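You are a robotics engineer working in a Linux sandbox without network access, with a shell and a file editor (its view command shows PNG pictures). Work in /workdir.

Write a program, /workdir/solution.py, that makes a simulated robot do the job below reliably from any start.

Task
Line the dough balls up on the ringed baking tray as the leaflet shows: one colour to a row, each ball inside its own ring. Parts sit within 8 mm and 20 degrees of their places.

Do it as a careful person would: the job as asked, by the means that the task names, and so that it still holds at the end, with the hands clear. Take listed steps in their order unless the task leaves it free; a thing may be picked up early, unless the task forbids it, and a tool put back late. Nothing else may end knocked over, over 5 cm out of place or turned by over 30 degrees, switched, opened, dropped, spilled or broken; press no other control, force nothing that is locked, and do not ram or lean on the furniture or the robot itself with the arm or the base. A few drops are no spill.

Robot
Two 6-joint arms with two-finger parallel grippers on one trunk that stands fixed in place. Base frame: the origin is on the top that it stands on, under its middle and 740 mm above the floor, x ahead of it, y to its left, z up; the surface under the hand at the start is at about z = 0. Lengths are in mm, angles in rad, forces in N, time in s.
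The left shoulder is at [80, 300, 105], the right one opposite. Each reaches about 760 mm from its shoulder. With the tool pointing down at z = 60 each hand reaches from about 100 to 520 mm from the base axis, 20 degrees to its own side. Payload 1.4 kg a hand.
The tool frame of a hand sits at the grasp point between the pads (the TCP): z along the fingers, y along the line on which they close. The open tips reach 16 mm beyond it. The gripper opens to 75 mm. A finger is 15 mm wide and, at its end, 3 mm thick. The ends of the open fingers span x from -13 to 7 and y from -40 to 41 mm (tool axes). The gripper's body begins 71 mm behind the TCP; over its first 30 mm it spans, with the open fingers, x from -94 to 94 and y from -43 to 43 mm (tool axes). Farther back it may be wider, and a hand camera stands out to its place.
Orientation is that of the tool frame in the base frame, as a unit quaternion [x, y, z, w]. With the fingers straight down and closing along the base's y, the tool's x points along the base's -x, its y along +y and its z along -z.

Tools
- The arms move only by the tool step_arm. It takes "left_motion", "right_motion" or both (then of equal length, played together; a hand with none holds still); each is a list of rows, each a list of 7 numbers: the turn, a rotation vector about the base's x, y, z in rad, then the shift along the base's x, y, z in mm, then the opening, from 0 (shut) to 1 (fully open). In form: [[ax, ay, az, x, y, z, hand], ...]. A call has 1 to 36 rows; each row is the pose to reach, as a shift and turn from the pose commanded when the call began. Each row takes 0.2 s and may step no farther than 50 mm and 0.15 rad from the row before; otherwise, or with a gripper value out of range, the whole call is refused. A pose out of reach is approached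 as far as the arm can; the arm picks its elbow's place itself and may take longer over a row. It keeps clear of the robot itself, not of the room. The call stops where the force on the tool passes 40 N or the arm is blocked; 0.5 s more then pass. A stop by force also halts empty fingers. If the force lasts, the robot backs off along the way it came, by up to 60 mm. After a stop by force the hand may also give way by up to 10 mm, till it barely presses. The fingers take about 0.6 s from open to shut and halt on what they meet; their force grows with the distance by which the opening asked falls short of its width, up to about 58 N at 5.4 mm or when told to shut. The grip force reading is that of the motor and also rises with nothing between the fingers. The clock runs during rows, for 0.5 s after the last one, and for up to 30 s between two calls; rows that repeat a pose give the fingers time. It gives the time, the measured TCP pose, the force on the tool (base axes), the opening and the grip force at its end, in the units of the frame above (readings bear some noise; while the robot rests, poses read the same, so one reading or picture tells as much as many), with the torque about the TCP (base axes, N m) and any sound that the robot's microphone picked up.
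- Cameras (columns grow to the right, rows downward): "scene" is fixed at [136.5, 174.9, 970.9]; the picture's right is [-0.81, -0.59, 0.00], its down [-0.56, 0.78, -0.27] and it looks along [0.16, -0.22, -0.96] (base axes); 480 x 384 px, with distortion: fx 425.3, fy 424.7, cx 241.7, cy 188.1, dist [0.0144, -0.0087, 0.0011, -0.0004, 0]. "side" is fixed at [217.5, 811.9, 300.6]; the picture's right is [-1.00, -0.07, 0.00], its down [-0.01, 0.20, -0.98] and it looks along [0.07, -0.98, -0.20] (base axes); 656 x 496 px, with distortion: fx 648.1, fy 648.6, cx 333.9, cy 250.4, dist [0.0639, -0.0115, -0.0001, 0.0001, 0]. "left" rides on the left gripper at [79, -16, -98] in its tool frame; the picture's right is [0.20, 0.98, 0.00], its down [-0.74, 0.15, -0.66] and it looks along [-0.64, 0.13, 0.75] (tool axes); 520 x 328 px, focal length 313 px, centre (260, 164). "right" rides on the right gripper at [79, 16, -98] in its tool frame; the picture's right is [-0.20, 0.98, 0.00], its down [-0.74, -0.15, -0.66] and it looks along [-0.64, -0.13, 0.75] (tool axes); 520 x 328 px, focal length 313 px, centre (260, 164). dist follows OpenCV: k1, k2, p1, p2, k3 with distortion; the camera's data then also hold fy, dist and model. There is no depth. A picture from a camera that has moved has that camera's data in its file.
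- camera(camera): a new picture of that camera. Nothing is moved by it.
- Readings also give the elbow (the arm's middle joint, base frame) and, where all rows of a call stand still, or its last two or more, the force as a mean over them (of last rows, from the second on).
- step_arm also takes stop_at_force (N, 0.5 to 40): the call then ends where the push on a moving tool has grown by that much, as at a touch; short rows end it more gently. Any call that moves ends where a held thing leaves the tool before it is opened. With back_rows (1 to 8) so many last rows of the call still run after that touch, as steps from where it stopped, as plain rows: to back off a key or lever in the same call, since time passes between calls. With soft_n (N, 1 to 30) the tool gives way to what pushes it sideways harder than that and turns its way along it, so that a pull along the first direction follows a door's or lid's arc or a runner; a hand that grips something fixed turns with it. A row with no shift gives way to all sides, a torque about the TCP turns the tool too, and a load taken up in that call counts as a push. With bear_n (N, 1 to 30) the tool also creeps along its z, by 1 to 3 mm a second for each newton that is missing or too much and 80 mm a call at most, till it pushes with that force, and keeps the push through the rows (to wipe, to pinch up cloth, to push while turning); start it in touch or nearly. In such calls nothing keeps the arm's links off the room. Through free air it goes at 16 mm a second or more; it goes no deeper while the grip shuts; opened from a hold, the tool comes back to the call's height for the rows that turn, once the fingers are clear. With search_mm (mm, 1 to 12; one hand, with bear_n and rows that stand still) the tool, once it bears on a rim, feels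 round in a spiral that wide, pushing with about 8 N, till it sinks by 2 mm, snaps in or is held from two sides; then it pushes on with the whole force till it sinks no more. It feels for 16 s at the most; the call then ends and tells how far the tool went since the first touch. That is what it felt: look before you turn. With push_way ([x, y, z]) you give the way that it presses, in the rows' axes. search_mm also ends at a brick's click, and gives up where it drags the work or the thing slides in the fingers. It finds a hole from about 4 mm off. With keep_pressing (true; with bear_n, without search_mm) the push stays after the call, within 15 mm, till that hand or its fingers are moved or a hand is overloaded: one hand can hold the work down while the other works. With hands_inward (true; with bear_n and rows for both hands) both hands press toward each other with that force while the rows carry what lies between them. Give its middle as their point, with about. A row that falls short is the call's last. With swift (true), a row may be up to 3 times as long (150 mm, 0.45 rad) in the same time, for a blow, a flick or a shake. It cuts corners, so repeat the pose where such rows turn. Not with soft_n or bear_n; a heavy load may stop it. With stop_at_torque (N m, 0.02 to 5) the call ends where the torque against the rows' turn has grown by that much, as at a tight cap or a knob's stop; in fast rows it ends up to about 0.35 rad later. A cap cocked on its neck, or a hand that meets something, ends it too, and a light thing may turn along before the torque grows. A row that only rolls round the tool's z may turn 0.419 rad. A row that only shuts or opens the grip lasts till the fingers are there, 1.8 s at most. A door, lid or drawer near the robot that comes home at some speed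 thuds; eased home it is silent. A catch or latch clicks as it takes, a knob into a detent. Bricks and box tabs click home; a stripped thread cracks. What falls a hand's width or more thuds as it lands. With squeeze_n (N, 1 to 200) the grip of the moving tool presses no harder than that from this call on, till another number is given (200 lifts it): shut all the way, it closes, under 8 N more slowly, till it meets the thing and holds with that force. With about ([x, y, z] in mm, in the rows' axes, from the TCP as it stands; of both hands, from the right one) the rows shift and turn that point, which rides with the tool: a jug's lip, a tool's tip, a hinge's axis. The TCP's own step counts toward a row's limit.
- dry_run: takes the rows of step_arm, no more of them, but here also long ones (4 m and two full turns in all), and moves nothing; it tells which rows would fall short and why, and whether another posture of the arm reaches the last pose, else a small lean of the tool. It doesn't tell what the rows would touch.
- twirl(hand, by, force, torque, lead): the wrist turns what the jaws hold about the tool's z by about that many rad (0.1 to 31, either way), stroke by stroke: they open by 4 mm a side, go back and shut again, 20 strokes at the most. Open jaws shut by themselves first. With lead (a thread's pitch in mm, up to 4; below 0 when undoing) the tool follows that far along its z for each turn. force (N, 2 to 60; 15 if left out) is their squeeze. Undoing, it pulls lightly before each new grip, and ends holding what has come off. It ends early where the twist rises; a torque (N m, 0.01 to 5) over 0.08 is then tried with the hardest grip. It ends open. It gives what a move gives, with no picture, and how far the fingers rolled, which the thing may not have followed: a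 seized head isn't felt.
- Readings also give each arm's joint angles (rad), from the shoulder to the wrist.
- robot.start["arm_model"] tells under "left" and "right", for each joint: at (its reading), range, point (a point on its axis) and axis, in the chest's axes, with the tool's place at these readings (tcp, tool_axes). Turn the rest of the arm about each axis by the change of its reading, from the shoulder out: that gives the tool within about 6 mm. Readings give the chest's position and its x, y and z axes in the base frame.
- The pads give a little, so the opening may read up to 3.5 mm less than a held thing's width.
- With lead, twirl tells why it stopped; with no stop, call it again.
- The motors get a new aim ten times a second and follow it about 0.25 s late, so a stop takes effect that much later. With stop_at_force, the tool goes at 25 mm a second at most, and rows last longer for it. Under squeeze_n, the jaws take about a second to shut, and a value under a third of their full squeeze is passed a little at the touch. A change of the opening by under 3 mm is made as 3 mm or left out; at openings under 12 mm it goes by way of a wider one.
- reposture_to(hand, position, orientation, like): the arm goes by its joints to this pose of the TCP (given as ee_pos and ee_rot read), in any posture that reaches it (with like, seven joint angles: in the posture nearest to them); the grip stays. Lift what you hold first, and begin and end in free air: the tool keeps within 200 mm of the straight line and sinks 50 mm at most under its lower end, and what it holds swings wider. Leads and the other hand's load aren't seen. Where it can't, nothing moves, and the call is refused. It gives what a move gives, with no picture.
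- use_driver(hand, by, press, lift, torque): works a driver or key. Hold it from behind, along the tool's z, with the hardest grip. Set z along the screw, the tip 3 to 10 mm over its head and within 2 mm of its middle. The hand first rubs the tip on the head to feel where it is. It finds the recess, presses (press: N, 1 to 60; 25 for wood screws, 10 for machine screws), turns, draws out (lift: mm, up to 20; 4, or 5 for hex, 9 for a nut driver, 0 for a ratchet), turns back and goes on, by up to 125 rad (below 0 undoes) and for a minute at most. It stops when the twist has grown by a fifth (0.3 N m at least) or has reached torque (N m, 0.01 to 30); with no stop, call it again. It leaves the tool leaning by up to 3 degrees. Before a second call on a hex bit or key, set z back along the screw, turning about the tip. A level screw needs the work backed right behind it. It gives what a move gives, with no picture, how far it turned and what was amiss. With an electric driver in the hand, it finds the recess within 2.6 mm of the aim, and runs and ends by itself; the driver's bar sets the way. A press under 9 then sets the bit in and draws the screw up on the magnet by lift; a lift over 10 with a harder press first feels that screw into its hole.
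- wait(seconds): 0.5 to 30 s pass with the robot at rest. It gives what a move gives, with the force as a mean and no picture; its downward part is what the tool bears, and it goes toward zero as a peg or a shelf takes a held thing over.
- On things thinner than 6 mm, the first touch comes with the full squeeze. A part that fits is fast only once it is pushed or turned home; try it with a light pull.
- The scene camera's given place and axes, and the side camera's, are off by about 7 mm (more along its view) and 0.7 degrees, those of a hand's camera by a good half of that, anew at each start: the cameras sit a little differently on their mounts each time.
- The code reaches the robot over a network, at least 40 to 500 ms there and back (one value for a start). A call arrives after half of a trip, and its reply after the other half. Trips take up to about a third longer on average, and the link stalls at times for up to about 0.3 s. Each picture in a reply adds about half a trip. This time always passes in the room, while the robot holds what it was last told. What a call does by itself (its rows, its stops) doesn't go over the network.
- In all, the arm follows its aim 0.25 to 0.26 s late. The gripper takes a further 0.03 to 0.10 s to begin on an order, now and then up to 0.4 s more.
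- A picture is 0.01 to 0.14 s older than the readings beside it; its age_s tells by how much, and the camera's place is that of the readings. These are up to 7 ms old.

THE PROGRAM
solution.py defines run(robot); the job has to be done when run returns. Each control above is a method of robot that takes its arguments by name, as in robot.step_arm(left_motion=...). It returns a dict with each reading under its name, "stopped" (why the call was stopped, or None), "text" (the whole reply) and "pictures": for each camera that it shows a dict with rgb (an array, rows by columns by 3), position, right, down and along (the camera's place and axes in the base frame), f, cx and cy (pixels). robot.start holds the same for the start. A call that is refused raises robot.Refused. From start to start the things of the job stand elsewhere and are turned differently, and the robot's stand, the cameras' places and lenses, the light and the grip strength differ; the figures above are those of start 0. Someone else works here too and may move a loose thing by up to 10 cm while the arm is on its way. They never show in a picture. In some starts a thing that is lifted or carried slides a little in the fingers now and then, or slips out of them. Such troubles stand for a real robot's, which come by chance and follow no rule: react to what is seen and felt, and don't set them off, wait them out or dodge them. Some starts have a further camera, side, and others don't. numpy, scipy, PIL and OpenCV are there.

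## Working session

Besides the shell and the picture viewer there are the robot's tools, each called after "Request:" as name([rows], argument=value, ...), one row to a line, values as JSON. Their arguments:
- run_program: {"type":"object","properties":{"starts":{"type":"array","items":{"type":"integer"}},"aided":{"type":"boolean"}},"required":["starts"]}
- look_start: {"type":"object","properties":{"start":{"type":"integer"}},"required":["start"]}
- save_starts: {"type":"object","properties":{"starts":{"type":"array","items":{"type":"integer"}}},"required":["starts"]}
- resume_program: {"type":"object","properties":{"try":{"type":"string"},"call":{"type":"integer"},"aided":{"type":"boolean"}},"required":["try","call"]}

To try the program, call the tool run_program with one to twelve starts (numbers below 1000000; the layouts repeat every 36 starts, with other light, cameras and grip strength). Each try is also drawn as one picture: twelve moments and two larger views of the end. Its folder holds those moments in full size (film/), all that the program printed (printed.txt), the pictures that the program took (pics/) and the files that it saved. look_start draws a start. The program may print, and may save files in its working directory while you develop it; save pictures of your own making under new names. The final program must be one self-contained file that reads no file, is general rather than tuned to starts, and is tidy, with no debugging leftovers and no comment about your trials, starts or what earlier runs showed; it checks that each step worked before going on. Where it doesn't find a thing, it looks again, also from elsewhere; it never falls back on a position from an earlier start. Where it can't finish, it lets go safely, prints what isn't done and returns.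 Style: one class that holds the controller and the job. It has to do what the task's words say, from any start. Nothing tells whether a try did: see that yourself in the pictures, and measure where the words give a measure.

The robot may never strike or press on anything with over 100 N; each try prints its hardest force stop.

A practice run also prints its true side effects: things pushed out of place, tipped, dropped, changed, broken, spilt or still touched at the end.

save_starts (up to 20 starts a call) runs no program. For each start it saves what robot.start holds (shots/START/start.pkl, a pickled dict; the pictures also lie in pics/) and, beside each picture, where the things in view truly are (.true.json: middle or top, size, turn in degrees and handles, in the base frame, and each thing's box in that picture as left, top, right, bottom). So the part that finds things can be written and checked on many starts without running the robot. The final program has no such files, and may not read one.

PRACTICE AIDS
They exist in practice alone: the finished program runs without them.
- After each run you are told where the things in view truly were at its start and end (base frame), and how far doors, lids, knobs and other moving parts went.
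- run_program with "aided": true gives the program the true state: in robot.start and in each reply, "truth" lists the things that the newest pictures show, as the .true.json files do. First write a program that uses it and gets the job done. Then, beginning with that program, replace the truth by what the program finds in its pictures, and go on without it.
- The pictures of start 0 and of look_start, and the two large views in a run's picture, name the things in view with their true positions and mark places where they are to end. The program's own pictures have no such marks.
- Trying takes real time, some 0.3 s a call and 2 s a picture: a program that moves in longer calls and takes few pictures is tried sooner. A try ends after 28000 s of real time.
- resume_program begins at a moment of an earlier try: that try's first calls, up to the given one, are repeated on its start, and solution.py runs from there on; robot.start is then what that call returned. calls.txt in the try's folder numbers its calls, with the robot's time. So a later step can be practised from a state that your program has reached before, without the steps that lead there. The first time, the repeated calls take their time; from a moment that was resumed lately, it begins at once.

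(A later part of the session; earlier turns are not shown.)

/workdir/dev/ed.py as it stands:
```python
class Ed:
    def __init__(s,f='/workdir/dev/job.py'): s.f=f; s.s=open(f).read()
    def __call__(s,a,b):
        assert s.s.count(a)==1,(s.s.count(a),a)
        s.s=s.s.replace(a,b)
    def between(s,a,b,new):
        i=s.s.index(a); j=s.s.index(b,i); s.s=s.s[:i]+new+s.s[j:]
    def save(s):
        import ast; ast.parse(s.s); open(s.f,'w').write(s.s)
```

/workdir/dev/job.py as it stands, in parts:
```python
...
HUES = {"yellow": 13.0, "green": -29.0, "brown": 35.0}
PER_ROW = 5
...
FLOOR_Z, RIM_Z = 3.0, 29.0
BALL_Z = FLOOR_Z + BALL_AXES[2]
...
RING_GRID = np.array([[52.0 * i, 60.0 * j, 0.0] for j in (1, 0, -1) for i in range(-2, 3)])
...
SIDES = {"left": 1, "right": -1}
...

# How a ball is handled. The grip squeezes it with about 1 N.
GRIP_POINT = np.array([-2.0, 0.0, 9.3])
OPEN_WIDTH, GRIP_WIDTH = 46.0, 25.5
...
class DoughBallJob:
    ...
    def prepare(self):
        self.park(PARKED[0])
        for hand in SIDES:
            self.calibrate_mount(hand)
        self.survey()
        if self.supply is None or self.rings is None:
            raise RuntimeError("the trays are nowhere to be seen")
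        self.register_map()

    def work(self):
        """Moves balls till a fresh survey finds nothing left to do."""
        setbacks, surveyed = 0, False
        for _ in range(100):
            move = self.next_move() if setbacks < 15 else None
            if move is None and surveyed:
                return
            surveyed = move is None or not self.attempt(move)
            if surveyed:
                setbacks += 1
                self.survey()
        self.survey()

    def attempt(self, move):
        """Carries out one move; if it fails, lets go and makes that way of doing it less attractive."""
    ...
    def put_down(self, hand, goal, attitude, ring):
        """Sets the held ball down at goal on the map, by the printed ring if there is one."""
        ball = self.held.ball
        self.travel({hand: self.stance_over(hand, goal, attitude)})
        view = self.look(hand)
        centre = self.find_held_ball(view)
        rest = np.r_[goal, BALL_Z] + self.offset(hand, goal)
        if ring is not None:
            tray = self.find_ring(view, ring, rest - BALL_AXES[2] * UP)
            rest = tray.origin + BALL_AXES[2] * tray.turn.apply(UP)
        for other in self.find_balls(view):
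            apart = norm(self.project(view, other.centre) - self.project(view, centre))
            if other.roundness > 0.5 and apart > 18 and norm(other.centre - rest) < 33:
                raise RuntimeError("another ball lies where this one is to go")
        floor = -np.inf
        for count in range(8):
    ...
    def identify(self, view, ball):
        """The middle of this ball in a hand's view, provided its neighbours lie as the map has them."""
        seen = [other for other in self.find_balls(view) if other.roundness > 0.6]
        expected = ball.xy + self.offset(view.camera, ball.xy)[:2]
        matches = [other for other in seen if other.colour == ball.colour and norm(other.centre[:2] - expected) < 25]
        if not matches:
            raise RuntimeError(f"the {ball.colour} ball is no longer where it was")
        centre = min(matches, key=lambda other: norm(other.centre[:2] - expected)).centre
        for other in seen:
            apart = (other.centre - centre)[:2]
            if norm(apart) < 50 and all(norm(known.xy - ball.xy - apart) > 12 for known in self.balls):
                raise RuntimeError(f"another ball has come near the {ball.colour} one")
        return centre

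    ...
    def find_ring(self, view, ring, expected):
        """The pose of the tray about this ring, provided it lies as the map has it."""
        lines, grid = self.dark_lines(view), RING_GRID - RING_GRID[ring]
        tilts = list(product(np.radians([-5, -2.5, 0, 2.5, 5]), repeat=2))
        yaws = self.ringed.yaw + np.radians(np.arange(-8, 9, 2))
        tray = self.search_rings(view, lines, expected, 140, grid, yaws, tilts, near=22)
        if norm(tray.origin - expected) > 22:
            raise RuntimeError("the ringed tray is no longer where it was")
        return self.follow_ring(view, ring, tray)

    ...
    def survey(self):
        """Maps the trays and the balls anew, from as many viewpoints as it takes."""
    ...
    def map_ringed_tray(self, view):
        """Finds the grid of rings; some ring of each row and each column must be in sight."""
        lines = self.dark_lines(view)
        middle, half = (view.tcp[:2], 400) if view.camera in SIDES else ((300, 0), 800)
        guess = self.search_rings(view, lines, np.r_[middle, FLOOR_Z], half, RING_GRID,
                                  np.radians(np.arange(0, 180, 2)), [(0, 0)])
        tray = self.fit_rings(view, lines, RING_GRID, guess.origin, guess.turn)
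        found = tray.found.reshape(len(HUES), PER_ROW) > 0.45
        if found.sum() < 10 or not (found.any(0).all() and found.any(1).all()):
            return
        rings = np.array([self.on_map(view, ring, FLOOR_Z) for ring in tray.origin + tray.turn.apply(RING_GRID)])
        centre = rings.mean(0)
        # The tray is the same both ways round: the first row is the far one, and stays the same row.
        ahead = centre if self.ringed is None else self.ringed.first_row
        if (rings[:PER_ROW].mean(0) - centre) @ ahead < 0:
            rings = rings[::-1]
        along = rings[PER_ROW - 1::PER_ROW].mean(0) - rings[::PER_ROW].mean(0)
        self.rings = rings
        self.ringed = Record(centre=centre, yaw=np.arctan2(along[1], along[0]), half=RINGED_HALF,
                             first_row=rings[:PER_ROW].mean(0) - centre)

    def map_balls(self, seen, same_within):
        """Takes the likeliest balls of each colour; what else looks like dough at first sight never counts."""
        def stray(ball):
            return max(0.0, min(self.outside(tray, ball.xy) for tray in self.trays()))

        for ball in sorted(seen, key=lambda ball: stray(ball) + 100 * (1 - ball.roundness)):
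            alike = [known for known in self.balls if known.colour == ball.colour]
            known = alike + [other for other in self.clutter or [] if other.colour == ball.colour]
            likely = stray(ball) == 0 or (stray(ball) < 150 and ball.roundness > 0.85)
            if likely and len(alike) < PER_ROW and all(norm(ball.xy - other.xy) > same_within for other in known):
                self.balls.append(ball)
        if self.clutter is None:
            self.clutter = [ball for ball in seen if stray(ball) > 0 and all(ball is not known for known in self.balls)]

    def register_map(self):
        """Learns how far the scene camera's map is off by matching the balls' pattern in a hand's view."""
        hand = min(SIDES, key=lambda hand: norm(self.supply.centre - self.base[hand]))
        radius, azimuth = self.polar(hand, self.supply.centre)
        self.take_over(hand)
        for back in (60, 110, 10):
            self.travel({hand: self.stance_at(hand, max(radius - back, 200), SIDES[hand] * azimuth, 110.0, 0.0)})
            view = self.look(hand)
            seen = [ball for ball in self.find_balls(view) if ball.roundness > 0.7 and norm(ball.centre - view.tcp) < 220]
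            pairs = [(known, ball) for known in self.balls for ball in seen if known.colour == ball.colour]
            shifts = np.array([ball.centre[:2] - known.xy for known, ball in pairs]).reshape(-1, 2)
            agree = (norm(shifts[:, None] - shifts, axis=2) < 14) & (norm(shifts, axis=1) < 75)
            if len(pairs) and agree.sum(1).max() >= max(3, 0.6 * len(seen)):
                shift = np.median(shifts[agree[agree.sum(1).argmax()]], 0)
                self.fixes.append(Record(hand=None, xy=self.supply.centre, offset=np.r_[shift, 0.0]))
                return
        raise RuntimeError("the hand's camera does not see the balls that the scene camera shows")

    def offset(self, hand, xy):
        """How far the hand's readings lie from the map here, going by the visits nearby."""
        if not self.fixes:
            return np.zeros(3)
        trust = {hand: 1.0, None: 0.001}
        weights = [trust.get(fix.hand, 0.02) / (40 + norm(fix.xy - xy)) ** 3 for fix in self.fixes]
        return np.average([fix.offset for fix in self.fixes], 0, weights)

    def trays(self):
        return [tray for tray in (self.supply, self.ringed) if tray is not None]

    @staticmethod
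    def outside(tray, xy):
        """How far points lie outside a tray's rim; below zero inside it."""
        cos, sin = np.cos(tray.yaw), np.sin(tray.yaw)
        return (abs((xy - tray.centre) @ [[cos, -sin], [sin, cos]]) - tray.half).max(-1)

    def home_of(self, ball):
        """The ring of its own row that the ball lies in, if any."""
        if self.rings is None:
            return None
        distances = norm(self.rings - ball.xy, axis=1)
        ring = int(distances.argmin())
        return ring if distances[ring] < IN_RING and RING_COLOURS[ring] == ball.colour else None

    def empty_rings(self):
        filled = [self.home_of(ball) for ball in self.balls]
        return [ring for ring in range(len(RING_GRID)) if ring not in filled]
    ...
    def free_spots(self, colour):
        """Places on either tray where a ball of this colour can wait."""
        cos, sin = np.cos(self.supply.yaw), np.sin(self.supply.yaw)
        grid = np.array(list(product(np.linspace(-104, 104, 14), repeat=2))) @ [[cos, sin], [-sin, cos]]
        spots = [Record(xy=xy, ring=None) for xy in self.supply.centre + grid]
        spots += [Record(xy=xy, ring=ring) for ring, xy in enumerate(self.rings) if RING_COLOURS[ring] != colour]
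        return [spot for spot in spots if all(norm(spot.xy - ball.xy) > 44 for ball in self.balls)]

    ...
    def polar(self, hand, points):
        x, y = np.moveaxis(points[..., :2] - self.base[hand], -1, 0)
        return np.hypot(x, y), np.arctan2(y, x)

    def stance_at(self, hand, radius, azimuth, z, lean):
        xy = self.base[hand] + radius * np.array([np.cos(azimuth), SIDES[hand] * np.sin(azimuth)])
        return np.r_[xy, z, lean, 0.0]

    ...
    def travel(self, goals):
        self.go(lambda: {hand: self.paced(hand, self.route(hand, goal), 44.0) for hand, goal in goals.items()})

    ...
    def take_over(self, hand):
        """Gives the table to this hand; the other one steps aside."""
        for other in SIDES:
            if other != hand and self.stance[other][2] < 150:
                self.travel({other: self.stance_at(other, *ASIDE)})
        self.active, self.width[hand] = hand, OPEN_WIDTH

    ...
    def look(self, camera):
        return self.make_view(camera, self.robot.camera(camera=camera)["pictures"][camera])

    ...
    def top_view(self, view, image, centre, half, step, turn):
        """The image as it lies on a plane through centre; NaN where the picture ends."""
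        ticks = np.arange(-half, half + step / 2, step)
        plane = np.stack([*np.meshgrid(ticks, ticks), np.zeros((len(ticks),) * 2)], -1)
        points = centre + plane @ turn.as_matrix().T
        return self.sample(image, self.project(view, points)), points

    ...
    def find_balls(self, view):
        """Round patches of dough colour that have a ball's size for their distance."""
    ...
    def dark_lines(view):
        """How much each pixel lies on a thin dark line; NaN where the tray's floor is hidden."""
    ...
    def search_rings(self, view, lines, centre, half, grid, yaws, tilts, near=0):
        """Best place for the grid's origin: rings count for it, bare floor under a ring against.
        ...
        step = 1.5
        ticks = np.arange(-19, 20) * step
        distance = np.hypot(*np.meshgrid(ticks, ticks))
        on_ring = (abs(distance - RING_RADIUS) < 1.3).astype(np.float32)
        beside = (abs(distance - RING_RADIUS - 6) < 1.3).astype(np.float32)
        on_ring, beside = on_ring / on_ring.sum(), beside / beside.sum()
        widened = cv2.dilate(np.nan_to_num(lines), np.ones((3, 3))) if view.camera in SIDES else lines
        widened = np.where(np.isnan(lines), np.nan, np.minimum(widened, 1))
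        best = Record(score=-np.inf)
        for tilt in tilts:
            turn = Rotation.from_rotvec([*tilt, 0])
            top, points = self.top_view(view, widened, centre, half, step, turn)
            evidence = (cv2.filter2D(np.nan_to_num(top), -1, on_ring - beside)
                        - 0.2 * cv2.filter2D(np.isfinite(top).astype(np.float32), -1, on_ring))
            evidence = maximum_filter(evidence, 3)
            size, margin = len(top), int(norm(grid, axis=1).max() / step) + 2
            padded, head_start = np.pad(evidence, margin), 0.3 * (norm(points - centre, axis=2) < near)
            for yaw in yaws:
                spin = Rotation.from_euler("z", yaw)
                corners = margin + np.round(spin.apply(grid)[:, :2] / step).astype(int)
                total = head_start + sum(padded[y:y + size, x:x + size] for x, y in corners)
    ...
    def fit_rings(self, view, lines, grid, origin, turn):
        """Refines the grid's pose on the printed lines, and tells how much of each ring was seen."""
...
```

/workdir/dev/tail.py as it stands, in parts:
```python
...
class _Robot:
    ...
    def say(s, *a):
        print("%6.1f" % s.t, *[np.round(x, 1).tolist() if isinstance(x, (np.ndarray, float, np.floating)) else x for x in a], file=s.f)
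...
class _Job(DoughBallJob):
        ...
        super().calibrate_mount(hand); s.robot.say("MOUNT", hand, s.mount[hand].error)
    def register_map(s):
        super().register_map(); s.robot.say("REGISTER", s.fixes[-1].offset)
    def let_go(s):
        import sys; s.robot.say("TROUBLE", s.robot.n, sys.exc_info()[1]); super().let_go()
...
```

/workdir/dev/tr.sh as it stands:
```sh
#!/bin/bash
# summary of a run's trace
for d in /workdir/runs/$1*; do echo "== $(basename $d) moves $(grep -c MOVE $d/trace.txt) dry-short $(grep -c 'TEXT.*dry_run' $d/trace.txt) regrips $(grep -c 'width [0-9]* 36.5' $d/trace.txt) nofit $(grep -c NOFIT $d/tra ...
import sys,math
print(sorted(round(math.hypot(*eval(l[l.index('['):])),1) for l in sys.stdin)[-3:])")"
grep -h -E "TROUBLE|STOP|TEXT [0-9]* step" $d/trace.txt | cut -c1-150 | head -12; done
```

```bash
cd /workdir/dev; python3 - <<'E'
from ed import *
rep=Ed()
rep("""            raise RuntimeError("the trays are nowhere to be seen")
        self.register_map()
""","""            raise RuntimeError("the trays are nowhere to be seen")
        self.register_hands()
""")
rep("""                setbacks += 1
                self.survey()
""","""                setbacks += 1
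                self.survey()
                if setbacks % 3 == 0 and move is not None and self.rings is not None:
                    self.register_hands()
""")
rep.between("    def register_map(self):","    def trays(self):",'''    def register_hands(self):
        """Learns how far each hand's readings lie from the map, provided nothing is moved meanwhile."""
        for _ in range(3):
            fixes, rings, balls = self.fixes, self.rings, self.balls
            for hand, tray in product(SIDES, self.trays()):
                self.register_at(hand, tray)
            self.survey()
            stayed = [any(norm(ball.xy - old.xy) < 6 for old in balls) for ball in self.balls]
            if self.rings is None or (norm(self.rings - rings, axis=1).max() < 6 and stayed.count(False) < 3):
                return
            self.fixes = fixes

    def register_at(self, hand, tray):
        """Looks at a tray from a hand that can reach it, and finds the hand's place by the rings or the balls."""
        radius, azimuth = self.polar(hand, tray.centre)
        for back in (70, 120, 20) if radius < 620 else ():
            stance = self.stance_at(hand, np.clip(radius - back, 200, 440), SIDES[hand] * azimuth, 100.0, 0.0)
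            self.take_over(hand)
            self.travel({hand: stance})
            view = self.look(hand)
            offset = self.offset_by_rings(view) if tray is self.ringed else self.offset_by_balls(view, 75, 3)
            if offset is not None:
                others = [fix for fix in self.fixes if fix.hand != hand or self.outside(tray, fix.xy) > 0]
                self.fixes = others + [Record(hand=hand, xy=(view.tcp - offset)[:2], offset=offset)]
                return

    def offset_by_rings(self, view):
        """The hand's offset from the map by the whole grid of rings; None if that is in doubt."""
        lines = self.dark_lines(view)
        middle = np.r_[self.ringed.centre, FLOOR_Z] + self.offset(view.camera, self.ringed.centre)
        tray = self.search_rings(view, lines, middle, 210, RING_GRID, self.ringed.yaw + YAW_ERRORS, TILT_ERRORS)
        tray = self.fit_rings(view, lines, RING_GRID, tray.origin, tray.turn)
        if not self.spans_grid(tray.found > 0.45) or norm(tray.origin - middle) > 75:
            return None
        on_tray = Rotation.from_euler("z", self.ringed.yaw).apply(tray.turn.inv().apply(view.tcp - tray.origin))
        return view.tcp - on_tray - np.r_[self.ringed.centre, FLOOR_Z]

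    def offset_by_balls(self, view, slack, least):
        """The hand's offset from the map by the pattern of the balls round it; None if too few of them fit."""
        carried = view.tcp + view.turn.apply(GRIP_POINT)
        seen = [ball for ball in view.balls if ball.roundness > 0.7 and 25 < norm(ball.centre - carried) < 240]
        pairs = [(known.xy, (ball.centre - view.tcp)[:2]) for known in self.balls for ball in seen
                 if known.colour == ball.colour and (self.held is None or known is not self.held.ball)]
        if not pairs:
            return None
        places, aways = np.transpose(pairs, (1, 0, 2))
        expected = self.offset(view.camera, view.tcp[:2])
        best = Record(score=-np.inf, count=0)
        for yaw in YAW_ERRORS:
            offsets = view.tcp[:2] + aways @ self.plane_turn(yaw) - places
            surprise = norm(offsets - expected[:2], axis=1) / slack
            agree = (norm(offsets[:, None] - offsets, axis=2) < 10) & (surprise < 1)
            for group in agree[agree.any(1)]:
                score = group.sum() - offsets[group].std(0).sum() / 10 - surprise[group].mean() / 2 - 2 * abs(yaw)
                if score > best.score:
                    offset = np.average(offsets[group], 0, 1 / (30 + norm(aways[group], axis=1)) ** 2)
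                    best = Record(score=score, count=group.sum(), offset=np.r_[offset, expected[2]])
        return best.offset if best.count >= max(least, 0.5 * len(seen)) else None

    def offset(self, hand, xy):
        """How far the hand's readings lie from the map here, going by the visits nearby."""
        if not self.fixes:
            return np.zeros(3)
        weights = [(1 if fix.hand == hand else 0.002) / (40 + norm(fix.xy - xy)) ** 3 for fix in self.fixes]
        return np.average([fix.offset for fix in self.fixes], 0, weights)

''')
rep('''    @staticmethod
    def outside(tray, xy):
        """How far points lie outside a tray's rim; below zero inside it."""
        cos, sin = np.cos(tray.yaw), np.sin(tray.yaw)
        return (abs((xy - tray.centre) @ [[cos, -sin], [sin, cos]]) - tray.half).max(-1)
''','''    @staticmethod
    def plane_turn(yaw):
        """Row vectors times this matrix are turned by yaw."""
        return np.array([[np.cos(yaw), np.sin(yaw)], [-np.sin(yaw), np.cos(yaw)]])

    def outside(self, tray, xy):
        """How far points lie outside a tray's rim; below zero inside it."""
        return (abs((xy - tray.centre) @ self.plane_turn(-tray.yaw)) - tray.half).max(-1)
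''')
rep("""        cos, sin = np.cos(self.supply.yaw), np.sin(self.supply.yaw)
        grid = np.array(list(product(np.linspace(-104, 104, 14), repeat=2))) @ [[cos, sin], [-sin, cos]]
""","""        grid = np.array(list(product(np.linspace(-104, 104, 14), repeat=2))) @ self.plane_turn(self.supply.yaw)
""")
rep("""        found = tray.found.reshape(len(HUES), PER_ROW) > 0.45
        if found.sum() < 10 or not (found.any(0).all() and found.any(1).all()):
            return
""","""        if np.sum(tray.found > 0.45) < 10 or not self.spans_grid(tray.found > 0.45):
            return
""")
rep('''        """Finds the grid of rings; some ring of each row and each column must be in sight."""
''','')
rep('''    def map_balls(self, seen, same_within):''','''    @staticmethod
    def spans_grid(found):
        """The grid's place is sure only if some ring of each row and of each column was seen."""
        found = found.reshape(len(HUES), PER_ROW)
        return found.any(0).all() and found.any(1).all()

    def map_balls(self, seen, same_within):''')
rep("""        lines, grid = self.dark_lines(view), RING_GRID - RING_GRID[ring]
        tilts = list(product(np.radians([-5, -2.5, 0, 2.5, 5]), repeat=2))
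        yaws = self.ringed.yaw + np.radians(np.arange(-8, 9, 2))
        tray = self.search_rings(view, lines, expected, 140, grid, yaws, tilts, near=22)
""","""        lines, grid = self.dark_lines(view), RING_GRID - RING_GRID[ring]
        tray = self.search_rings(view, lines, expected, 140, grid, self.ringed.yaw + YAW_ERRORS, TILT_ERRORS, near=22)
""")
rep("""
# How a ball is handled.""","""# By how much a hand may be turned otherwise than it reads.
YAW_ERRORS = np.radians(np.arange(-10, 11, 2))
TILT_ERRORS = list(product(np.radians([-5, -2.5, 0, 2.5, 5]), repeat=2))

# How a ball is handled.""")
rep("""            top, points = self.top_view(view, widened, centre, half, step, turn)
""","""            top, points = self.top_view(view, widened, pivot + turn.apply(centre - pivot), half, step, turn)
""")
rep("""        best = Record(score=-np.inf)
        for tilt in tilts:
""","""        pivot = np.r_[view.tcp[:2], centre[2]] if view.camera in SIDES else centre
        best = Record(score=-np.inf)
        for tilt in tilts:
""")
# views carry their balls when asked
rep("""        seen = [other for other in self.find_balls(view) if other.roundness > 0.6]
        expected = ball.xy + self.offset(view.camera, ball.xy)[:2]
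        matches = [other for other in seen if other.colour == ball.colour and norm(other.centre[:2] - expected) < 25]
""","""        seen = [other for other in self.find_balls(view) if other.roundness > 0.6]
        expected = ball.xy + self.local_offset(view, ball.xy)[:2]
        matches = [other for other in seen if other.colour == ball.colour and norm(other.centre[:2] - expected) < 25]
""")
rep("""        rest = np.r_[goal, BALL_Z] + self.offset(hand, goal)
""","""        rest = np.r_[goal, BALL_Z] + self.local_offset(view, goal)
""")
rep('''    def offset(self, hand, xy):''','''    def local_offset(self, view, xy):
        offset = self.offset_by_balls(view, 28, 2)
        return self.offset(view.camera, xy) if offset is None else offset

    def offset(self, hand, xy):''')
rep("for ball in view.balls if ball.roundness > 0.7 and","for ball in self.find_balls(view) if ball.roundness > 0.7 and")
rep.save()
t=Ed('/workdir/dev/tail.py')
t('''    def register_map(s):
        super().register_map(); s.robot.say("REGISTER", s.fixes[-1].offset)
''','''    def register_at(s, hand, tray):
        old = s.fixes; super().register_at(hand, tray); s.robot.say("REGISTER", hand, "ringed" if tray is s.ringed else "supply", s.robot.pic, "r", s.polar(hand, tray.centre)[0], *(("at", s.fixes[-1].xy, s.fixes[-1].offset) if s.fixes is not old else ("none",)))
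    def local_offset(s, v, xy):
        o = super().local_offset(v, xy); s.robot.say("   local", o, "prior", s.offset(v.camera, xy)); return o
''')
t.save()
E
cd ..; cat dev/job.py dev/tail.py > solution.py; awk 'length>120' dev/job.py | head
```

```text
        seen = [ball for ball in self.find_balls(view) if ball.roundness > 0.7 and 25 < norm(ball.centre - carried) < 240]
                spots.append(Record(xy=ball.xy, ring=None, occupant=ball, first=first, onward=EXTRA_MOVE_COST + first.cost))
        radius = np.sinc(sweep) / ((1 - share) * np.sinc(sweep * (1 - share)) / first + share * np.sinc(sweep * share) / last)
            self.reading = self.robot.step_arm(**{f"{hand}_motion": self.rows(hand, way[part]) for hand, way in ways.items()})
```

Request:
run_program(starts=[3,7,10,11,14,19])

```text
start 3: the program ran to its end; ended at 3189 s after 1853 calls; force stops 0; side effects: none; picture: runs/023_start3/film.png
truly, at the start (base frame, mm): ringed baking tray middle [313.0, 395.0, 14.0], turned 144.0 degrees; chilled dough ball middle [170.0, -61.0, 16.0], turned -1.0 degrees; chilled dough ball middle [277.0, 17.0, 16.0], turned 96.0 degrees; chilled dough ball middle [237.0, -114.0, 16.0], turned 143.0 degrees; chilled dough ball middle [294.0, -104.0, 16.0], turned -125.0 degrees; chilled dough ball middle [224.0, -52.0, 16.0], turned -79.0 degrees; chilled dough ball middle [367.0, -154.0, 16.0], turned 9.0 degrees; chilled dough ball middle [287.0, -42.0, 16.0], turned -148.0 degrees; chilled dough ball middle [307.0, -163.0, 16.0], turned -98.0 degrees; chilled dough ball middle [213.0, 8.0, 16.0], turned -160.0 degrees; chilled dough ball middle [188.0, -184.0, 16.0], turned -98.0 degrees; chilled dough ball middle [181.0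, -125.0, 16.0], turned -76.0 degrees; chilled dough ball middle [249.0, -176.0, 16.0], turned -57.0 degrees; chilled dough ball middle [343.0, -32.0, 16.0], turned -6.0 degrees; chilled dough ball middle [158.0, -1.0, 16.0], turned -173.0 degrees; chilled dough ball middle [332.0, 30.0, 16.0], turned -33.0 degrees
truly, at the end (base frame, mm): ringed baking tray middle [314.0, 395.0, 14.0], turned 144.0 degrees; chilled dough ball middle [348.0, 444.0, 16.0], turned 68.0 degrees; chilled dough ball middle [391.0, 417.0, 16.0], turned 114.0 degrees; chilled dough ball middle [435.0, 384.0, 16.0], turned -69.0 degrees; chilled dough ball middle [265.0, 503.0, 16.0], turned 164.0 degrees; chilled dough ball middle [308.0, 476.0, 16.0], turned 146.0 degrees; chilled dough ball middle [314.0, 395.0, 16.0], turned 132.0 degrees; chilled dough ball middle [272.0, 425.0, 16.0], turned -82.0 degrees; chilled dough ball middle [228.0, 454.0, 16.0], turned 52.0 degrees; chilled dough ball middle [398.0, 334.0, 16.0], turned -115.0 degrees; chilled dough ball middle [356.0, 365.0, 16.0], turned -9.0 degrees; chilled dough ball middle [237.0, 375.0, 16.0], turned 71.0 degrees; chilled dough ball middle [194.0, 406.0, 16.0], turned 38.0 degrees; chilled dough ball middle [361.0, 286.0, 16.0], turned 94.0 degrees; chilled dough ball middle [278.0, 348.0, 16.0], turned -92.0 degrees; chilled dough ball middle [320.0, 318.0, 16.0], turned 15.0 degrees
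Looking again: another ball has come near the yellow one.
Looking again: the ringed tray is no longer where it was.
Looking again: the ringed tray is no longer where it was.
Looking again: the ringed tray is no longer where it was.
Looking again: the ringed tray is no longer where it was.
Looking again: another ball has come near the yellow one.
Looking again: the ringed tray is no longer where it was.
Looking again: the fingers do not come to rest round the green ball.
Looking again: the yellow ball is no longer where it was.
Looking again: the ringed tray is no longer where it was.
Looking again: the ringed tray is no longer where it was.
Looking again: another ball has come near the yellow one.
Not done: the yellow row lacks 5 of its 5 balls.
Not done: the green row lacks 5 of its 5 balls.
Not done: the brown row lacks 5 of its 5 balls.

start 7: the program ran to its end; ended at 450 s after 358 calls; force stops 0; side effects: none; picture: runs/023_start7/film.png
truly, at the start (base frame, mm): ringed baking tray middle [288.0, 423.0, 14.0], turned -101.0 degrees; chilled dough ball middle [182.0, 86.0, 16.0], turned -31.0 degrees; chilled dough ball middle [314.0, 98.0, 16.0], turned 65.0 degrees; chilled dough ball middle [213.0, 5.0, 16.0], turned 112.0 degrees; chilled dough ball middle [268.0, -15.0, 16.0], turned -156.0 degrees; chilled dough ball middle [234.0, 65.0, 16.0], turned -110.0 degrees; chilled dough ball middle [305.0, -95.0, 16.0], turned -22.0 degrees; chilled dough ball middle [292.0, 42.0, 16.0], turned -179.0 degrees; chilled dough ball middle [248.0, -72.0, 16.0], turned -129.0 degrees; chilled dough ball middle [255.0, 123.0, 16.0], turned 169.0 degrees; chilled dough ball middle [136.0, -30.0, 16.0], turned -129.0 degrees; chilled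 dough ball middle [159.0, 24.0, 16.0], turned -107.0 degrees; chilled dough ball middle [192.0, -54.0, 16.0], turned -87.0 degrees; chilled dough ball middle [346.0, 22.0, 16.0], turned -37.0 degrees; chilled dough ball middle [203.0, 143.0, 16.0], turned 157.0 degrees; chilled dough ball middle [368.0, 81.0, 16.0], turned -64.0 degrees
truly, at the end (base frame, mm): ringed baking tray middle [288.0, 423.0, 14.0], turned -101.0 degrees; chilled dough ball middle [359.0, 465.0, 16.0], turned 63.0 degrees; chilled dough ball middle [369.0, 516.0, 16.0], turned 163.0 degrees; chilled dough ball middle [349.0, 413.0, 16.0], turned -159.0 degrees; chilled dough ball middle [328.0, 311.0, 16.0], turned -73.0 degrees; chilled dough ball middle [340.0, 360.0, 16.0], turned -41.0 degrees; chilled dough ball middle [269.0, 320.0, 16.0], turned -23.0 degrees; chilled dough ball middle [300.0, 475.0, 16.0], turned -90.0 degrees; chilled dough ball middle [309.0, 526.0, 16.0], turned -73.0 degrees; chilled dough ball middle [291.0, 425.0, 16.0], turned -114.0 degrees; chilled dough ball middle [278.0, 372.0, 16.0], turned -27.0 degrees; chilled dough ball middle [240.0, 488.0, 16.0], turned 18.0 degrees; chilled dough ball middle [222.0, 384.0, 16.0], turned 11.0 degrees; chilled dough ball middle [211.0, 332.0, 16.0], turned 14.0 degrees; chilled dough ball middle [231.0, 436.0, 16.0], turned -109.0 degrees; chilled dough ball middle [250.0, 539.0, 16.0], turned 29.0 degrees
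Done: each ball lies in a ring of its colour's row.

start 10: the program ran to its end; ended at 491 s after 363 calls; force stops 0; side effects: none; picture: runs/023_start10/film.png
truly, at the start (base frame, mm): ringed baking tray middle [298.0, 417.0, 14.0], turned 177.0 degrees; chilled dough ball middle [223.0, 55.0, 16.0], turned -41.0 degrees; chilled dough ball middle [355.0, 45.0, 16.0], turned 56.0 degrees; chilled dough ball middle [240.0, -29.0, 16.0], turned 102.0 degrees; chilled dough ball middle [290.0, -58.0, 16.0], turned -165.0 degrees; chilled dough ball middle [270.0, 26.0, 16.0], turned -119.0 degrees; chilled dough ball middle [313.0, -144.0, 16.0], turned -31.0 degrees; chilled dough ball middle [324.0, -7.0, 16.0], turned 172.0 degrees; chilled dough ball middle [261.0, -112.0, 16.0], turned -138.0 degrees; chilled dough ball middle [300.0, 80.0, 16.0], turned 159.0 degrees; chilled dough ball middle [157.0, -51.0, 16.0], turned -139.0 degrees; chilled dough ball middle [190.0, -2.0, 16.0], turned -117.0 degrees; chilled dough ball middle [209.0, -84.0, 16.0], turned -97.0 degrees; chilled dough ball middle [374.0, -35.0, 16.0], turned -47.0 degrees; chilled dough ball middle [253.0, 108.0, 16.0], turned 147.0 degrees; chilled dough ball middle [405.0, 19.0, 16.0], turned -73.0 degrees
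truly, at the end (base frame, mm): ringed baking tray middle [298.0, 417.0, 14.0], turned 177.0 degrees; chilled dough ball middle [352.0, 477.0, 16.0], turned 46.0 degrees; chilled dough ball middle [404.0, 472.0, 16.0], turned 123.0 degrees; chilled dough ball middle [300.0, 477.0, 16.0], turned -159.0 degrees; chilled dough ball middle [196.0, 483.0, 16.0], turned 1.0 degrees; chilled dough ball middle [248.0, 481.0, 16.0], turned -21.0 degrees; chilled dough ball middle [192.0, 423.0, 16.0], turned 118.0 degrees; chilled dough ball middle [350.0, 418.0, 16.0], turned -117.0 degrees; chilled dough ball middle [402.0, 414.0, 16.0], turned 179.0 degrees; chilled dough ball middle [246.0, 422.0, 16.0], turned -125.0 degrees; chilled dough ball middle [296.0, 419.0, 16.0], turned -38.0 degrees; chilled dough ball middle [293.0, 359.0, 16.0], turned -35.0 degrees; chilled dough ball middle [397.0, 355.0, 16.0], turned 39.0 degrees; chilled dough ball middle [189.0, 364.0, 16.0], turned 74.0 degrees; chilled dough ball middle [347.0, 355.0, 16.0], turned -158.0 degrees; chilled dough ball middle [242.0, 362.0, 16.0], turned -105.0 degrees
Done: each ball lies in a ring of its colour's row.

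start 11: the program ran to its end; ended at 464 s after 383 calls; force stops 0; side effects: none; picture: runs/023_start11/film.png
truly, at the start (base frame, mm): ringed baking tray middle [355.0, 478.0, 14.0], turned -102.0 degrees; chilled dough ball middle [159.0, 12.0, 16.0], turned 19.0 degrees; chilled dough ball middle [235.0, 121.0, 16.0], turned 115.0 degrees; chilled dough ball middle [241.0, -16.0, 16.0], turned 162.0 degrees; chilled dough ball middle [291.0, 13.0, 16.0], turned -106.0 degrees; chilled dough ball middle [208.0, 38.0, 16.0], turned -60.0 degrees; chilled dough ball middle [376.0, -11.0, 16.0], turned 28.0 degrees; chilled dough ball middle [263.0, 68.0, 16.0], turned -129.0 degrees; chilled dough ball middle [323.0, -39.0, 16.0], turned -79.0 degrees; chilled dough ball middle [177.0, 91.0, 16.0], turned -141.0 degrees; chilled dough ball middle [218.0, -98.0, 16.0], turned -79.0 degrees; chilled dough ball middle [192.0, -45.0, 16.0], turned -57.0 degrees; chilled dough ball middle [273.0, -70.0, 16.0], turned -37.0 degrees; chilled dough ball middle [313.0, 96.0, 16.0], turned 13.0 degrees; chilled dough ball middle [129.0, 64.0, 16.0], turned -153.0 degrees; chilled dough ball middle [282.0, 151.0, 16.0], turned -14.0 degrees
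truly, at the end (base frame, mm): ringed baking tray middle [355.0, 478.0, 14.0], turned -102.0 degrees; chilled dough ball middle [412.0, 465.0, 16.0], turned 113.0 degrees; chilled dough ball middle [423.0, 514.0, 16.0], turned -173.0 degrees; chilled dough ball middle [394.0, 366.0, 16.0], turned -91.0 degrees; chilled dough ball middle [435.0, 568.0, 16.0], turned -114.0 degrees; chilled dough ball middle [406.0, 417.0, 16.0], turned 10.0 degrees; chilled dough ball middle [372.0, 580.0, 16.0], turned 113.0 degrees; chilled dough ball middle [344.0, 429.0, 16.0], turned -54.0 degrees; chilled dough ball middle [334.0, 376.0, 16.0], turned -50.0 degrees; chilled dough ball middle [364.0, 528.0, 16.0], turned -47.0 degrees; chilled dough ball middle [354.0, 478.0, 16.0], turned 110.0 degrees; chilled dough ball middle [306.0, 539.0, 16.0], turned 54.0 degrees; chilled dough ball middle [316.0, 589.0, 16.0], turned 70.0 degrees; chilled dough ball middle [296.0, 491.0, 16.0], turned 88.0 degrees; chilled dough ball middle [284.0, 441.0, 16.0], turned -51.0 degrees; chilled dough ball middle [274.0, 389.0, 16.0], turned 41.0 degrees
Done: each ball lies in a ring of its colour's row.

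start 14: the program crashed; ended at 16 s after 8 calls; force stops 0; side effects: none; picture: runs/023_start14/film.png
truly, at the start (base frame, mm): ringed baking tray middle [327.0, 206.0, 14.0], turned 166.0 degrees; chilled dough ball middle [277.0, -143.0, 16.0], turned -15.0 degrees; chilled dough ball middle [400.0, -94.0, 16.0], turned 82.0 degrees; chilled dough ball middle [329.0, -211.0, 16.0], turned 128.0 degrees; chilled dough ball middle [387.0, -215.0, 16.0], turned -139.0 degrees; chilled dough ball middle [332.0, -148.0, 16.0], turned -94.0 degrees; chilled dough ball middle [445.0, -282.0, 16.0], turned -5.0 degrees; chilled dough ball middle [394.0, -154.0, 16.0], turned -162.0 degrees; chilled dough ball middle [384.0, -276.0, 16.0], turned -112.0 degrees; chilled dough ball middle [336.0, -87.0, 16.0], turned -175.0 degrees; chilled dough ball middle [264.0, -267.0, 16.0], turned -113.0 degrees; chilled dough ball middle [272.0, -208.0, 16.0], turned -91.0 degrees; chilled dough ball middle [325.0, -274.0, 16.0], turned -71.0 degrees; chilled dough ball middle [452.0, -158.0, 16.0], turned -21.0 degrees; chilled dough ball middle [281.0, -82.0, 16.0], turned 173.0 degrees; chilled dough ball middle [456.0, -96.0, 16.0], turned -47.0 degrees
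truly, at the end (base frame, mm): ringed baking tray middle [327.0, 206.0, 14.0], turned 166.0 degrees; chilled dough ball middle [277.0, -143.0, 16.0], turned -15.0 degrees; chilled dough ball middle [400.0, -94.0, 16.0], turned 82.0 degrees; chilled dough ball middle [329.0, -211.0, 16.0], turned 128.0 degrees; chilled dough ball middle [387.0, -215.0, 16.0], turned -139.0 degrees; chilled dough ball middle [332.0, -148.0, 16.0], turned -94.0 degrees; chilled dough ball middle [445.0, -282.0, 16.0], turned -5.0 degrees; chilled dough ball middle [394.0, -154.0, 16.0], turned -162.0 degrees; chilled dough ball middle [384.0, -276.0, 16.0], turned -112.0 degrees; chilled dough ball middle [336.0, -87.0, 16.0], turned -175.0 degrees; chilled dough ball middle [264.0, -267.0, 16.0], turned -113.0 degrees; chilled dough ball middle [272.0, -208.0, 16.0], turned -91.0 degrees; chilled dough ball middle [325.0, -274.0, 16.0], turned -71.0 degrees; chilled dough ball middle [452.0, -158.0, 16.0], turned -21.0 degrees; chilled dough ball middle [281.0, -82.0, 16.0], turned 173.0 degrees; chilled dough ball middle [456.0, -96.0, 16.0], turned -47.0 degrees
 tray); s.robot.say("REGISTER", hand, "ringed" if tray is s.ringed else "supply", s.robot.pic, "r", s.polar(hand, tray.centre)[0], *(("at", s.fixes[-1].xy, s.fixes[-1].offset) if s.fixes is not old else ("none",)))
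                   ~~~~~~~~~~~~~~~~~~~^^^^^^^^^^^^
  File "solution.py", line 406, in register_at
    self.travel({hand: stance})
    ~~~~~~~~~~~^^^^^^^^^^^^^^^^
  File "solution.py", line 696, in travel
    self.go(lambda: {hand: self.paced(hand, self.route(hand, goal), 44.0) for hand, goal in goals.items()})
    ~~~~~~~^^^^^^^^^^^^^^^^^^^^^^^^^^^^^^^^^^^^^^^^^^^^^^^^^^^^^^^^^^^^^^^^^^^^^^^^^^^^^^^^^^^^^^^^^^^^^^^^
  File "solution.py", line 712, in go
    raise RuntimeError(f"the move was cut short ({fault})")
RuntimeError: the move was cut short (a pose is out of reach)

During handling of the above exception, another exception occurred:

Traceback (most recent call last):
  File "solution.py", line 1107, in run
    try: _Job(r).run()
         ~~~~~~~~~~~^^
  File "solution.py", line 95, in run
    self.let_go()
    ~~~~~~~~~~~^^
  File "solution.py", line 1104, in let_go
    import sys; s.robot.say("TROUBLE", s.robot.n, sys.exc_info()[1]); super().let_go()
                                                                      ~~~~~~~~~~~~~~^^
  File "solution.py", line 154, in let_go
    self.release(hand)
    ~~~~~~~~~~~~^^^^^^
  File "solution.py", line 745, in release
    if not any(self.set_width(hand, OPEN_WIDTH) > OPEN_WIDTH - 3 for _ in range(3)):
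           ~~~^^^^^^^^^^^^^^^^^^^^^^^^^^^^^^^^^^^^^^^^^^^^^^^^^^^^^^^^^^^^^^^^^^^^^
  File "solution.py", line 745, in <genexpr>
    if not any(self.set_width(hand, OPEN_WIDTH) > OPEN_WIDTH - 3 for _ in range(3)):
               ~~~~~~~~~~~~~~^^^^^^^^^^^^^^^^^^
  File "solution.py", line 1084, in set_width
    x = super().set_width(hand, w); s.robot.say("  width", s.robot.pic, w, x, "N", s.reading[hand + "_grasp_force"], "z", s.reading[hand + "_ee_pos"][2], "F", s.reading[hand + "_contact_force"], "fix", s.fixes[-1].offset); return x
                                                                                                                                                                                                          ~~~~~~~^^^^
IndexError: list index out of range

start 19: the program crashed; ended at 17 s after 8 calls; force stops 0; side effects: none; picture: runs/023_start19/film.png
truly, at the start (base frame, mm): ringed baking tray middle [305.0, 176.0, 14.0], turned -79.0 degrees; chilled dough ball middle [234.0, -174.0, 16.0], turned -5.0 degrees; chilled dough ball middle [347.0, -104.0, 16.0], turned 92.0 degrees; chilled dough ball middle [298.0, -232.0, 16.0], turned 139.0 degrees; chilled dough ball middle [355.0, -225.0, 16.0], turned -129.0 degrees; chilled dough ball middle [289.0, -169.0, 16.0], turned -83.0 degrees; chilled dough ball middle [424.0, -281.0, 16.0], turned 5.0 degrees; chilled dough ball middle [352.0, -164.0, 16.0], turned -152.0 degrees; chilled dough ball middle [364.0, -286.0, 16.0], turned -102.0 degrees; chilled dough ball middle [282.0, -108.0, 16.0], turned -165.0 degrees; chilled dough ball middle [244.0, -298.0, 16.0], turned -102.0 degrees; chilled dough ball middle [241.0, -239.0, 16.0], turned -80.0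 degrees; chilled dough ball middle [305.0, -294.0, 16.0], turned -61.0 degrees; chilled dough ball middle [409.0, -158.0, 16.0], turned -11.0 degrees; chilled dough ball middle [227.0, -113.0, 16.0], turned -177.0 degrees; chilled dough ball middle [402.0, -95.0, 16.0], turned -37.0 degrees
truly, at the end (base frame, mm): ringed baking tray middle [305.0, 176.0, 14.0], turned -79.0 degrees; chilled dough ball middle [234.0, -174.0, 16.0], turned -5.0 degrees; chilled dough ball middle [347.0, -104.0, 16.0], turned 92.0 degrees; chilled dough ball middle [298.0, -232.0, 16.0], turned 139.0 degrees; chilled dough ball middle [355.0, -225.0, 16.0], turned -129.0 degrees; chilled dough ball middle [289.0, -169.0, 16.0], turned -83.0 degrees; chilled dough ball middle [424.0, -281.0, 16.0], turned 5.0 degrees; chilled dough ball middle [352.0, -164.0, 16.0], turned -152.0 degrees; chilled dough ball middle [364.0, -286.0, 16.0], turned -102.0 degrees; chilled dough ball middle [282.0, -108.0, 16.0], turned -165.0 degrees; chilled dough ball middle [244.0, -298.0, 16.0], turned -102.0 degrees; chilled dough ball middle [241.0, -239.0, 16.0], turned -80.0 degrees; chilled dough ball middle [305.0, -294.0, 16.0], turned -61.0 degrees; chilled dough ball middle [409.0, -158.0, 16.0], turned -11.0 degrees; chilled dough ball middle [227.0, -113.0, 16.0], turned -177.0 degrees; chilled dough ball middle [402.0, -95.0, 16.0], turned -37.0 degrees
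 tray); s.robot.say("REGISTER", hand, "ringed" if tray is s.ringed else "supply", s.robot.pic, "r", s.polar(hand, tray.centre)[0], *(("at", s.fixes[-1].xy, s.fixes[-1].offset) if s.fixes is not old else ("none",)))
                   ~~~~~~~~~~~~~~~~~~~^^^^^^^^^^^^
  File "solution.py", line 406, in register_at
    self.travel({hand: stance})
    ~~~~~~~~~~~^^^^^^^^^^^^^^^^
  File "solution.py", line 696, in travel
    self.go(lambda: {hand: self.paced(hand, self.route(hand, goal), 44.0) for hand, goal in goals.items()})
    ~~~~~~~^^^^^^^^^^^^^^^^^^^^^^^^^^^^^^^^^^^^^^^^^^^^^^^^^^^^^^^^^^^^^^^^^^^^^^^^^^^^^^^^^^^^^^^^^^^^^^^^
  File "solution.py", line 712, in go
    raise RuntimeError(f"the move was cut short ({fault})")
RuntimeError: the move was cut short (a pose is out of reach)

During handling of the above exception, another exception occurred:

Traceback (most recent call last):
  File "solution.py", line 1107, in run
    try: _Job(r).run()
         ~~~~~~~~~~~^^
  File "solution.py", line 95, in run
    self.let_go()
    ~~~~~~~~~~~^^
  File "solution.py", line 1104, in let_go
    import sys; s.robot.say("TROUBLE", s.robot.n, sys.exc_info()[1]); super().let_go()
                                                                      ~~~~~~~~~~~~~~^^
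  File "solution.py", line 154, in let_go
    self.release(hand)
    ~~~~~~~~~~~~^^^^^^
  File "solution.py", line 745, in release
    if not any(self.set_width(hand, OPEN_WIDTH) > OPEN_WIDTH - 3 for _ in range(3)):
           ~~~^^^^^^^^^^^^^^^^^^^^^^^^^^^^^^^^^^^^^^^^^^^^^^^^^^^^^^^^^^^^^^^^^^^^^
  File "solution.py", line 745, in <genexpr>
    if not any(self.set_width(hand, OPEN_WIDTH) > OPEN_WIDTH - 3 for _ in range(3)):
               ~~~~~~~~~~~~~~^^^^^^^^^^^^^^^^^^
  File "solution.py", line 1084, in set_width
    x = super().set_width(hand, w); s.robot.say("  width", s.robot.pic, w, x, "N", s.reading[hand + "_grasp_force"], "z", s.reading[hand + "_ee_pos"][2], "F", s.reading[hand + "_contact_force"], "fix", s.fixes[-1].offset); return x
                                                                                                                                                                                                          ~~~~~~~^^^^
IndexError: list index out of range
```

```bash
cd /workdir; dev/tr.sh 023; grep -h REGISTER runs/023*/trace.txt | cut -c8-
```

```text
== 023_start10 moves 16 dry-short 0 regrips 2 nofit 0 worstdev [2.6, 2.7, 2.8]
 413.8 STOP 308 stopped in row 2 (left hand): the held thing left the tool; the commanded pose is now the measured one
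== 023_start11 moves 17 dry-short 0 regrips 2 nofit 0 worstdev [3.5, 11.2, 12.1]
== 023_start14 moves 0 dry-short 0 regrips 0 nofit 0 worstdev []
  15.2 TEXT 7 step_arm left hand out of reach, approached as fa (row 15: joint 4 at its end (1 is at the shoulder); short by 10.0 mm and 0.017 rad)
  15.2 TROUBLE 7 the move was cut short (a pose is out of reach)
== 023_start19 moves 0 dry-short 0 regrips 0 nofit 0 worstdev []
  16.1 TEXT 7 step_arm left hand out of reach, approached as fa (row 15: joint 4 at its end (1 is at the shoulder); short by 13.0 mm and 0.017 rad)
  16.1 TROUBLE 7 the move was cut short (a pose is out of reach)
== 023_start3 moves 69 dry-short 0 regrips 0 nofit 0 worstdev [4.1, 4.4, 4.5]
 820.1 TROUBLE 507 another ball has come near the yellow one
 897.5 TROUBLE 554 the ringed tray is no longer where it was
1303.2 TROUBLE 769 the ringed tray is no longer where it was
1370.9 TROUBLE 803 the ringed tray is no longer where it was
1677.9 TROUBLE 993 the ringed tray is no longer where it was
1812.5 TROUBLE 1077 another ball has come near the yellow one
1957.1 TROUBLE 1170 the ringed tray is no longer where it was
2309.1 TROUBLE 1354 the fingers do not come to rest round the green ball
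2378.0 TROUBLE 1385 the yellow ball is no longer where it was
2667.0 TROUBLE 1568 the ringed tray is no longer where it was
2827.1 TROUBLE 1670 the ringed tray is no longer where it was
2970.8 TROUBLE 1761 another ball has come near the yellow one
== 023_start7 moves 15 dry-short 0 regrips 0 nofit 0 worstdev [2.6, 2.9, 3.2]
REGISTER left supply 8 r 387.7 at [239.6, 44.8] [2.0, -4.5, 0.0]
REGISTER left ringed 10 r 262.9 at [240.2, 384.7] [-0.3, 5.3, 0.0]
REGISTER right supply 14 r 362.0 at [238.5, -81.4] [0.2, 10.5, 0.0]
REGISTER right ringed 14 r 754.3 none
REGISTER left supply 8 r 342.4 at [199.9, 48.0] [8.5, 25.0, 0.0]
REGISTER left ringed 10 r 338.4 at [294.1, 424.2] [-0.5, 8.0, -1.3]
REGISTER right supply 14 r 366.2 at [201.6, -51.0] [9.0, 5.6, -0.0]
REGISTER right ringed 14 r 820.0 none
REGISTER left supply 8 r 429.9 at [212.3, -41.8] [17.7, 23.3, 0.0]
REGISTER left ringed 10 r 269.3 at [251.4, 369.3] [-1.3, -0.8, -0.6]
REGISTER right supply 14 r 296.0 at [206.5, -131.4] [4.1, -4.6, -0.0]
REGISTER right ringed 14 r 735.2 none
REGISTER left supply 580 r 429.9 none
REGISTER left ringed 582 r 249.3 at [231.6, 366.4] [19.2, 0.1, -0.7]
REGISTER right supply 590 r 296.0 none
REGISTER right ringed 590 r 720.7 none
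REGISTER left supply 607 r 429.9 none
REGISTER left ringed 609 r 230.6 at [213.4, 359.5] [37.1, 5.6, -0.5]
REGISTER right supply 617 r 296.0 none
REGISTER right ringed 617 r 710.1 none
REGISTER left supply 634 r 429.9 none
REGISTER left ringed 636 r 218.0 at [201.0, 351.2] [48.8, 12.5, -0.6]
REGISTER right supply 644 r 296.0 none
REGISTER right ringed 644 r 702.3 none
REGISTER left supply 1197 r 429.9 none
REGISTER left ringed 1199 r 248.6 at [231.0, 365.5] [20.0, 0.1, -0.7]
REGISTER right supply 1207 r 296.0 none
REGISTER right ringed 1207 r 721.0 none
REGISTER left supply 1224 r 429.9 none
REGISTER left ringed 1226 r 229.8 at [213.7, 358.8] [37.6, 6.9, -0.7]
REGISTER right supply 1234 r 296.0 none
REGISTER right ringed 1234 r 708.9 none
REGISTER left supply 1251 r 429.9 none
REGISTER left ringed 1253 r 218.4 at [202.6, 352.3] [47.6, 12.7, -0.7]
REGISTER right supply 1261 r 296.0 none
REGISTER right ringed 1261 r 702.0 none
REGISTER left supply 1779 r 429.9 none
REGISTER left ringed 1781 r 247.7 at [227.2, 364.9] [21.2, 0.6, -0.7]
REGISTER right supply 1789 r 296.0 none
REGISTER right ringed 1789 r 720.2 none
REGISTER left supply 1806 r 429.9 none
REGISTER left ringed 1808 r 236.1 at [216.3, 358.7] [32.1, 6.1, -0.7]
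REGISTER right supply 1816 r 296.0 none
REGISTER right ringed 1816 r 713.3 none
REGISTER left supply 1833 r 429.9 none
REGISTER left ringed 1835 r 231.1 at [211.8, 353.6] [35.7, 10.6, -0.6]
REGISTER right supply 1843 r 296.0 none
REGISTER right ringed 1843 r 709.1 none
REGISTER left supply 8 r 330.4 at [188.6, 109.3] [9.6, -27.0, 0.0]
REGISTER left ringed 10 r 249.8 at [228.6, 385.3] [5.7, 13.7, -1.3]
REGISTER right supply 14 r 368.9 at [194.7, -53.4] [9.0, 14.3, -0.1]
REGISTER right ringed 14 r 754.6 none
```

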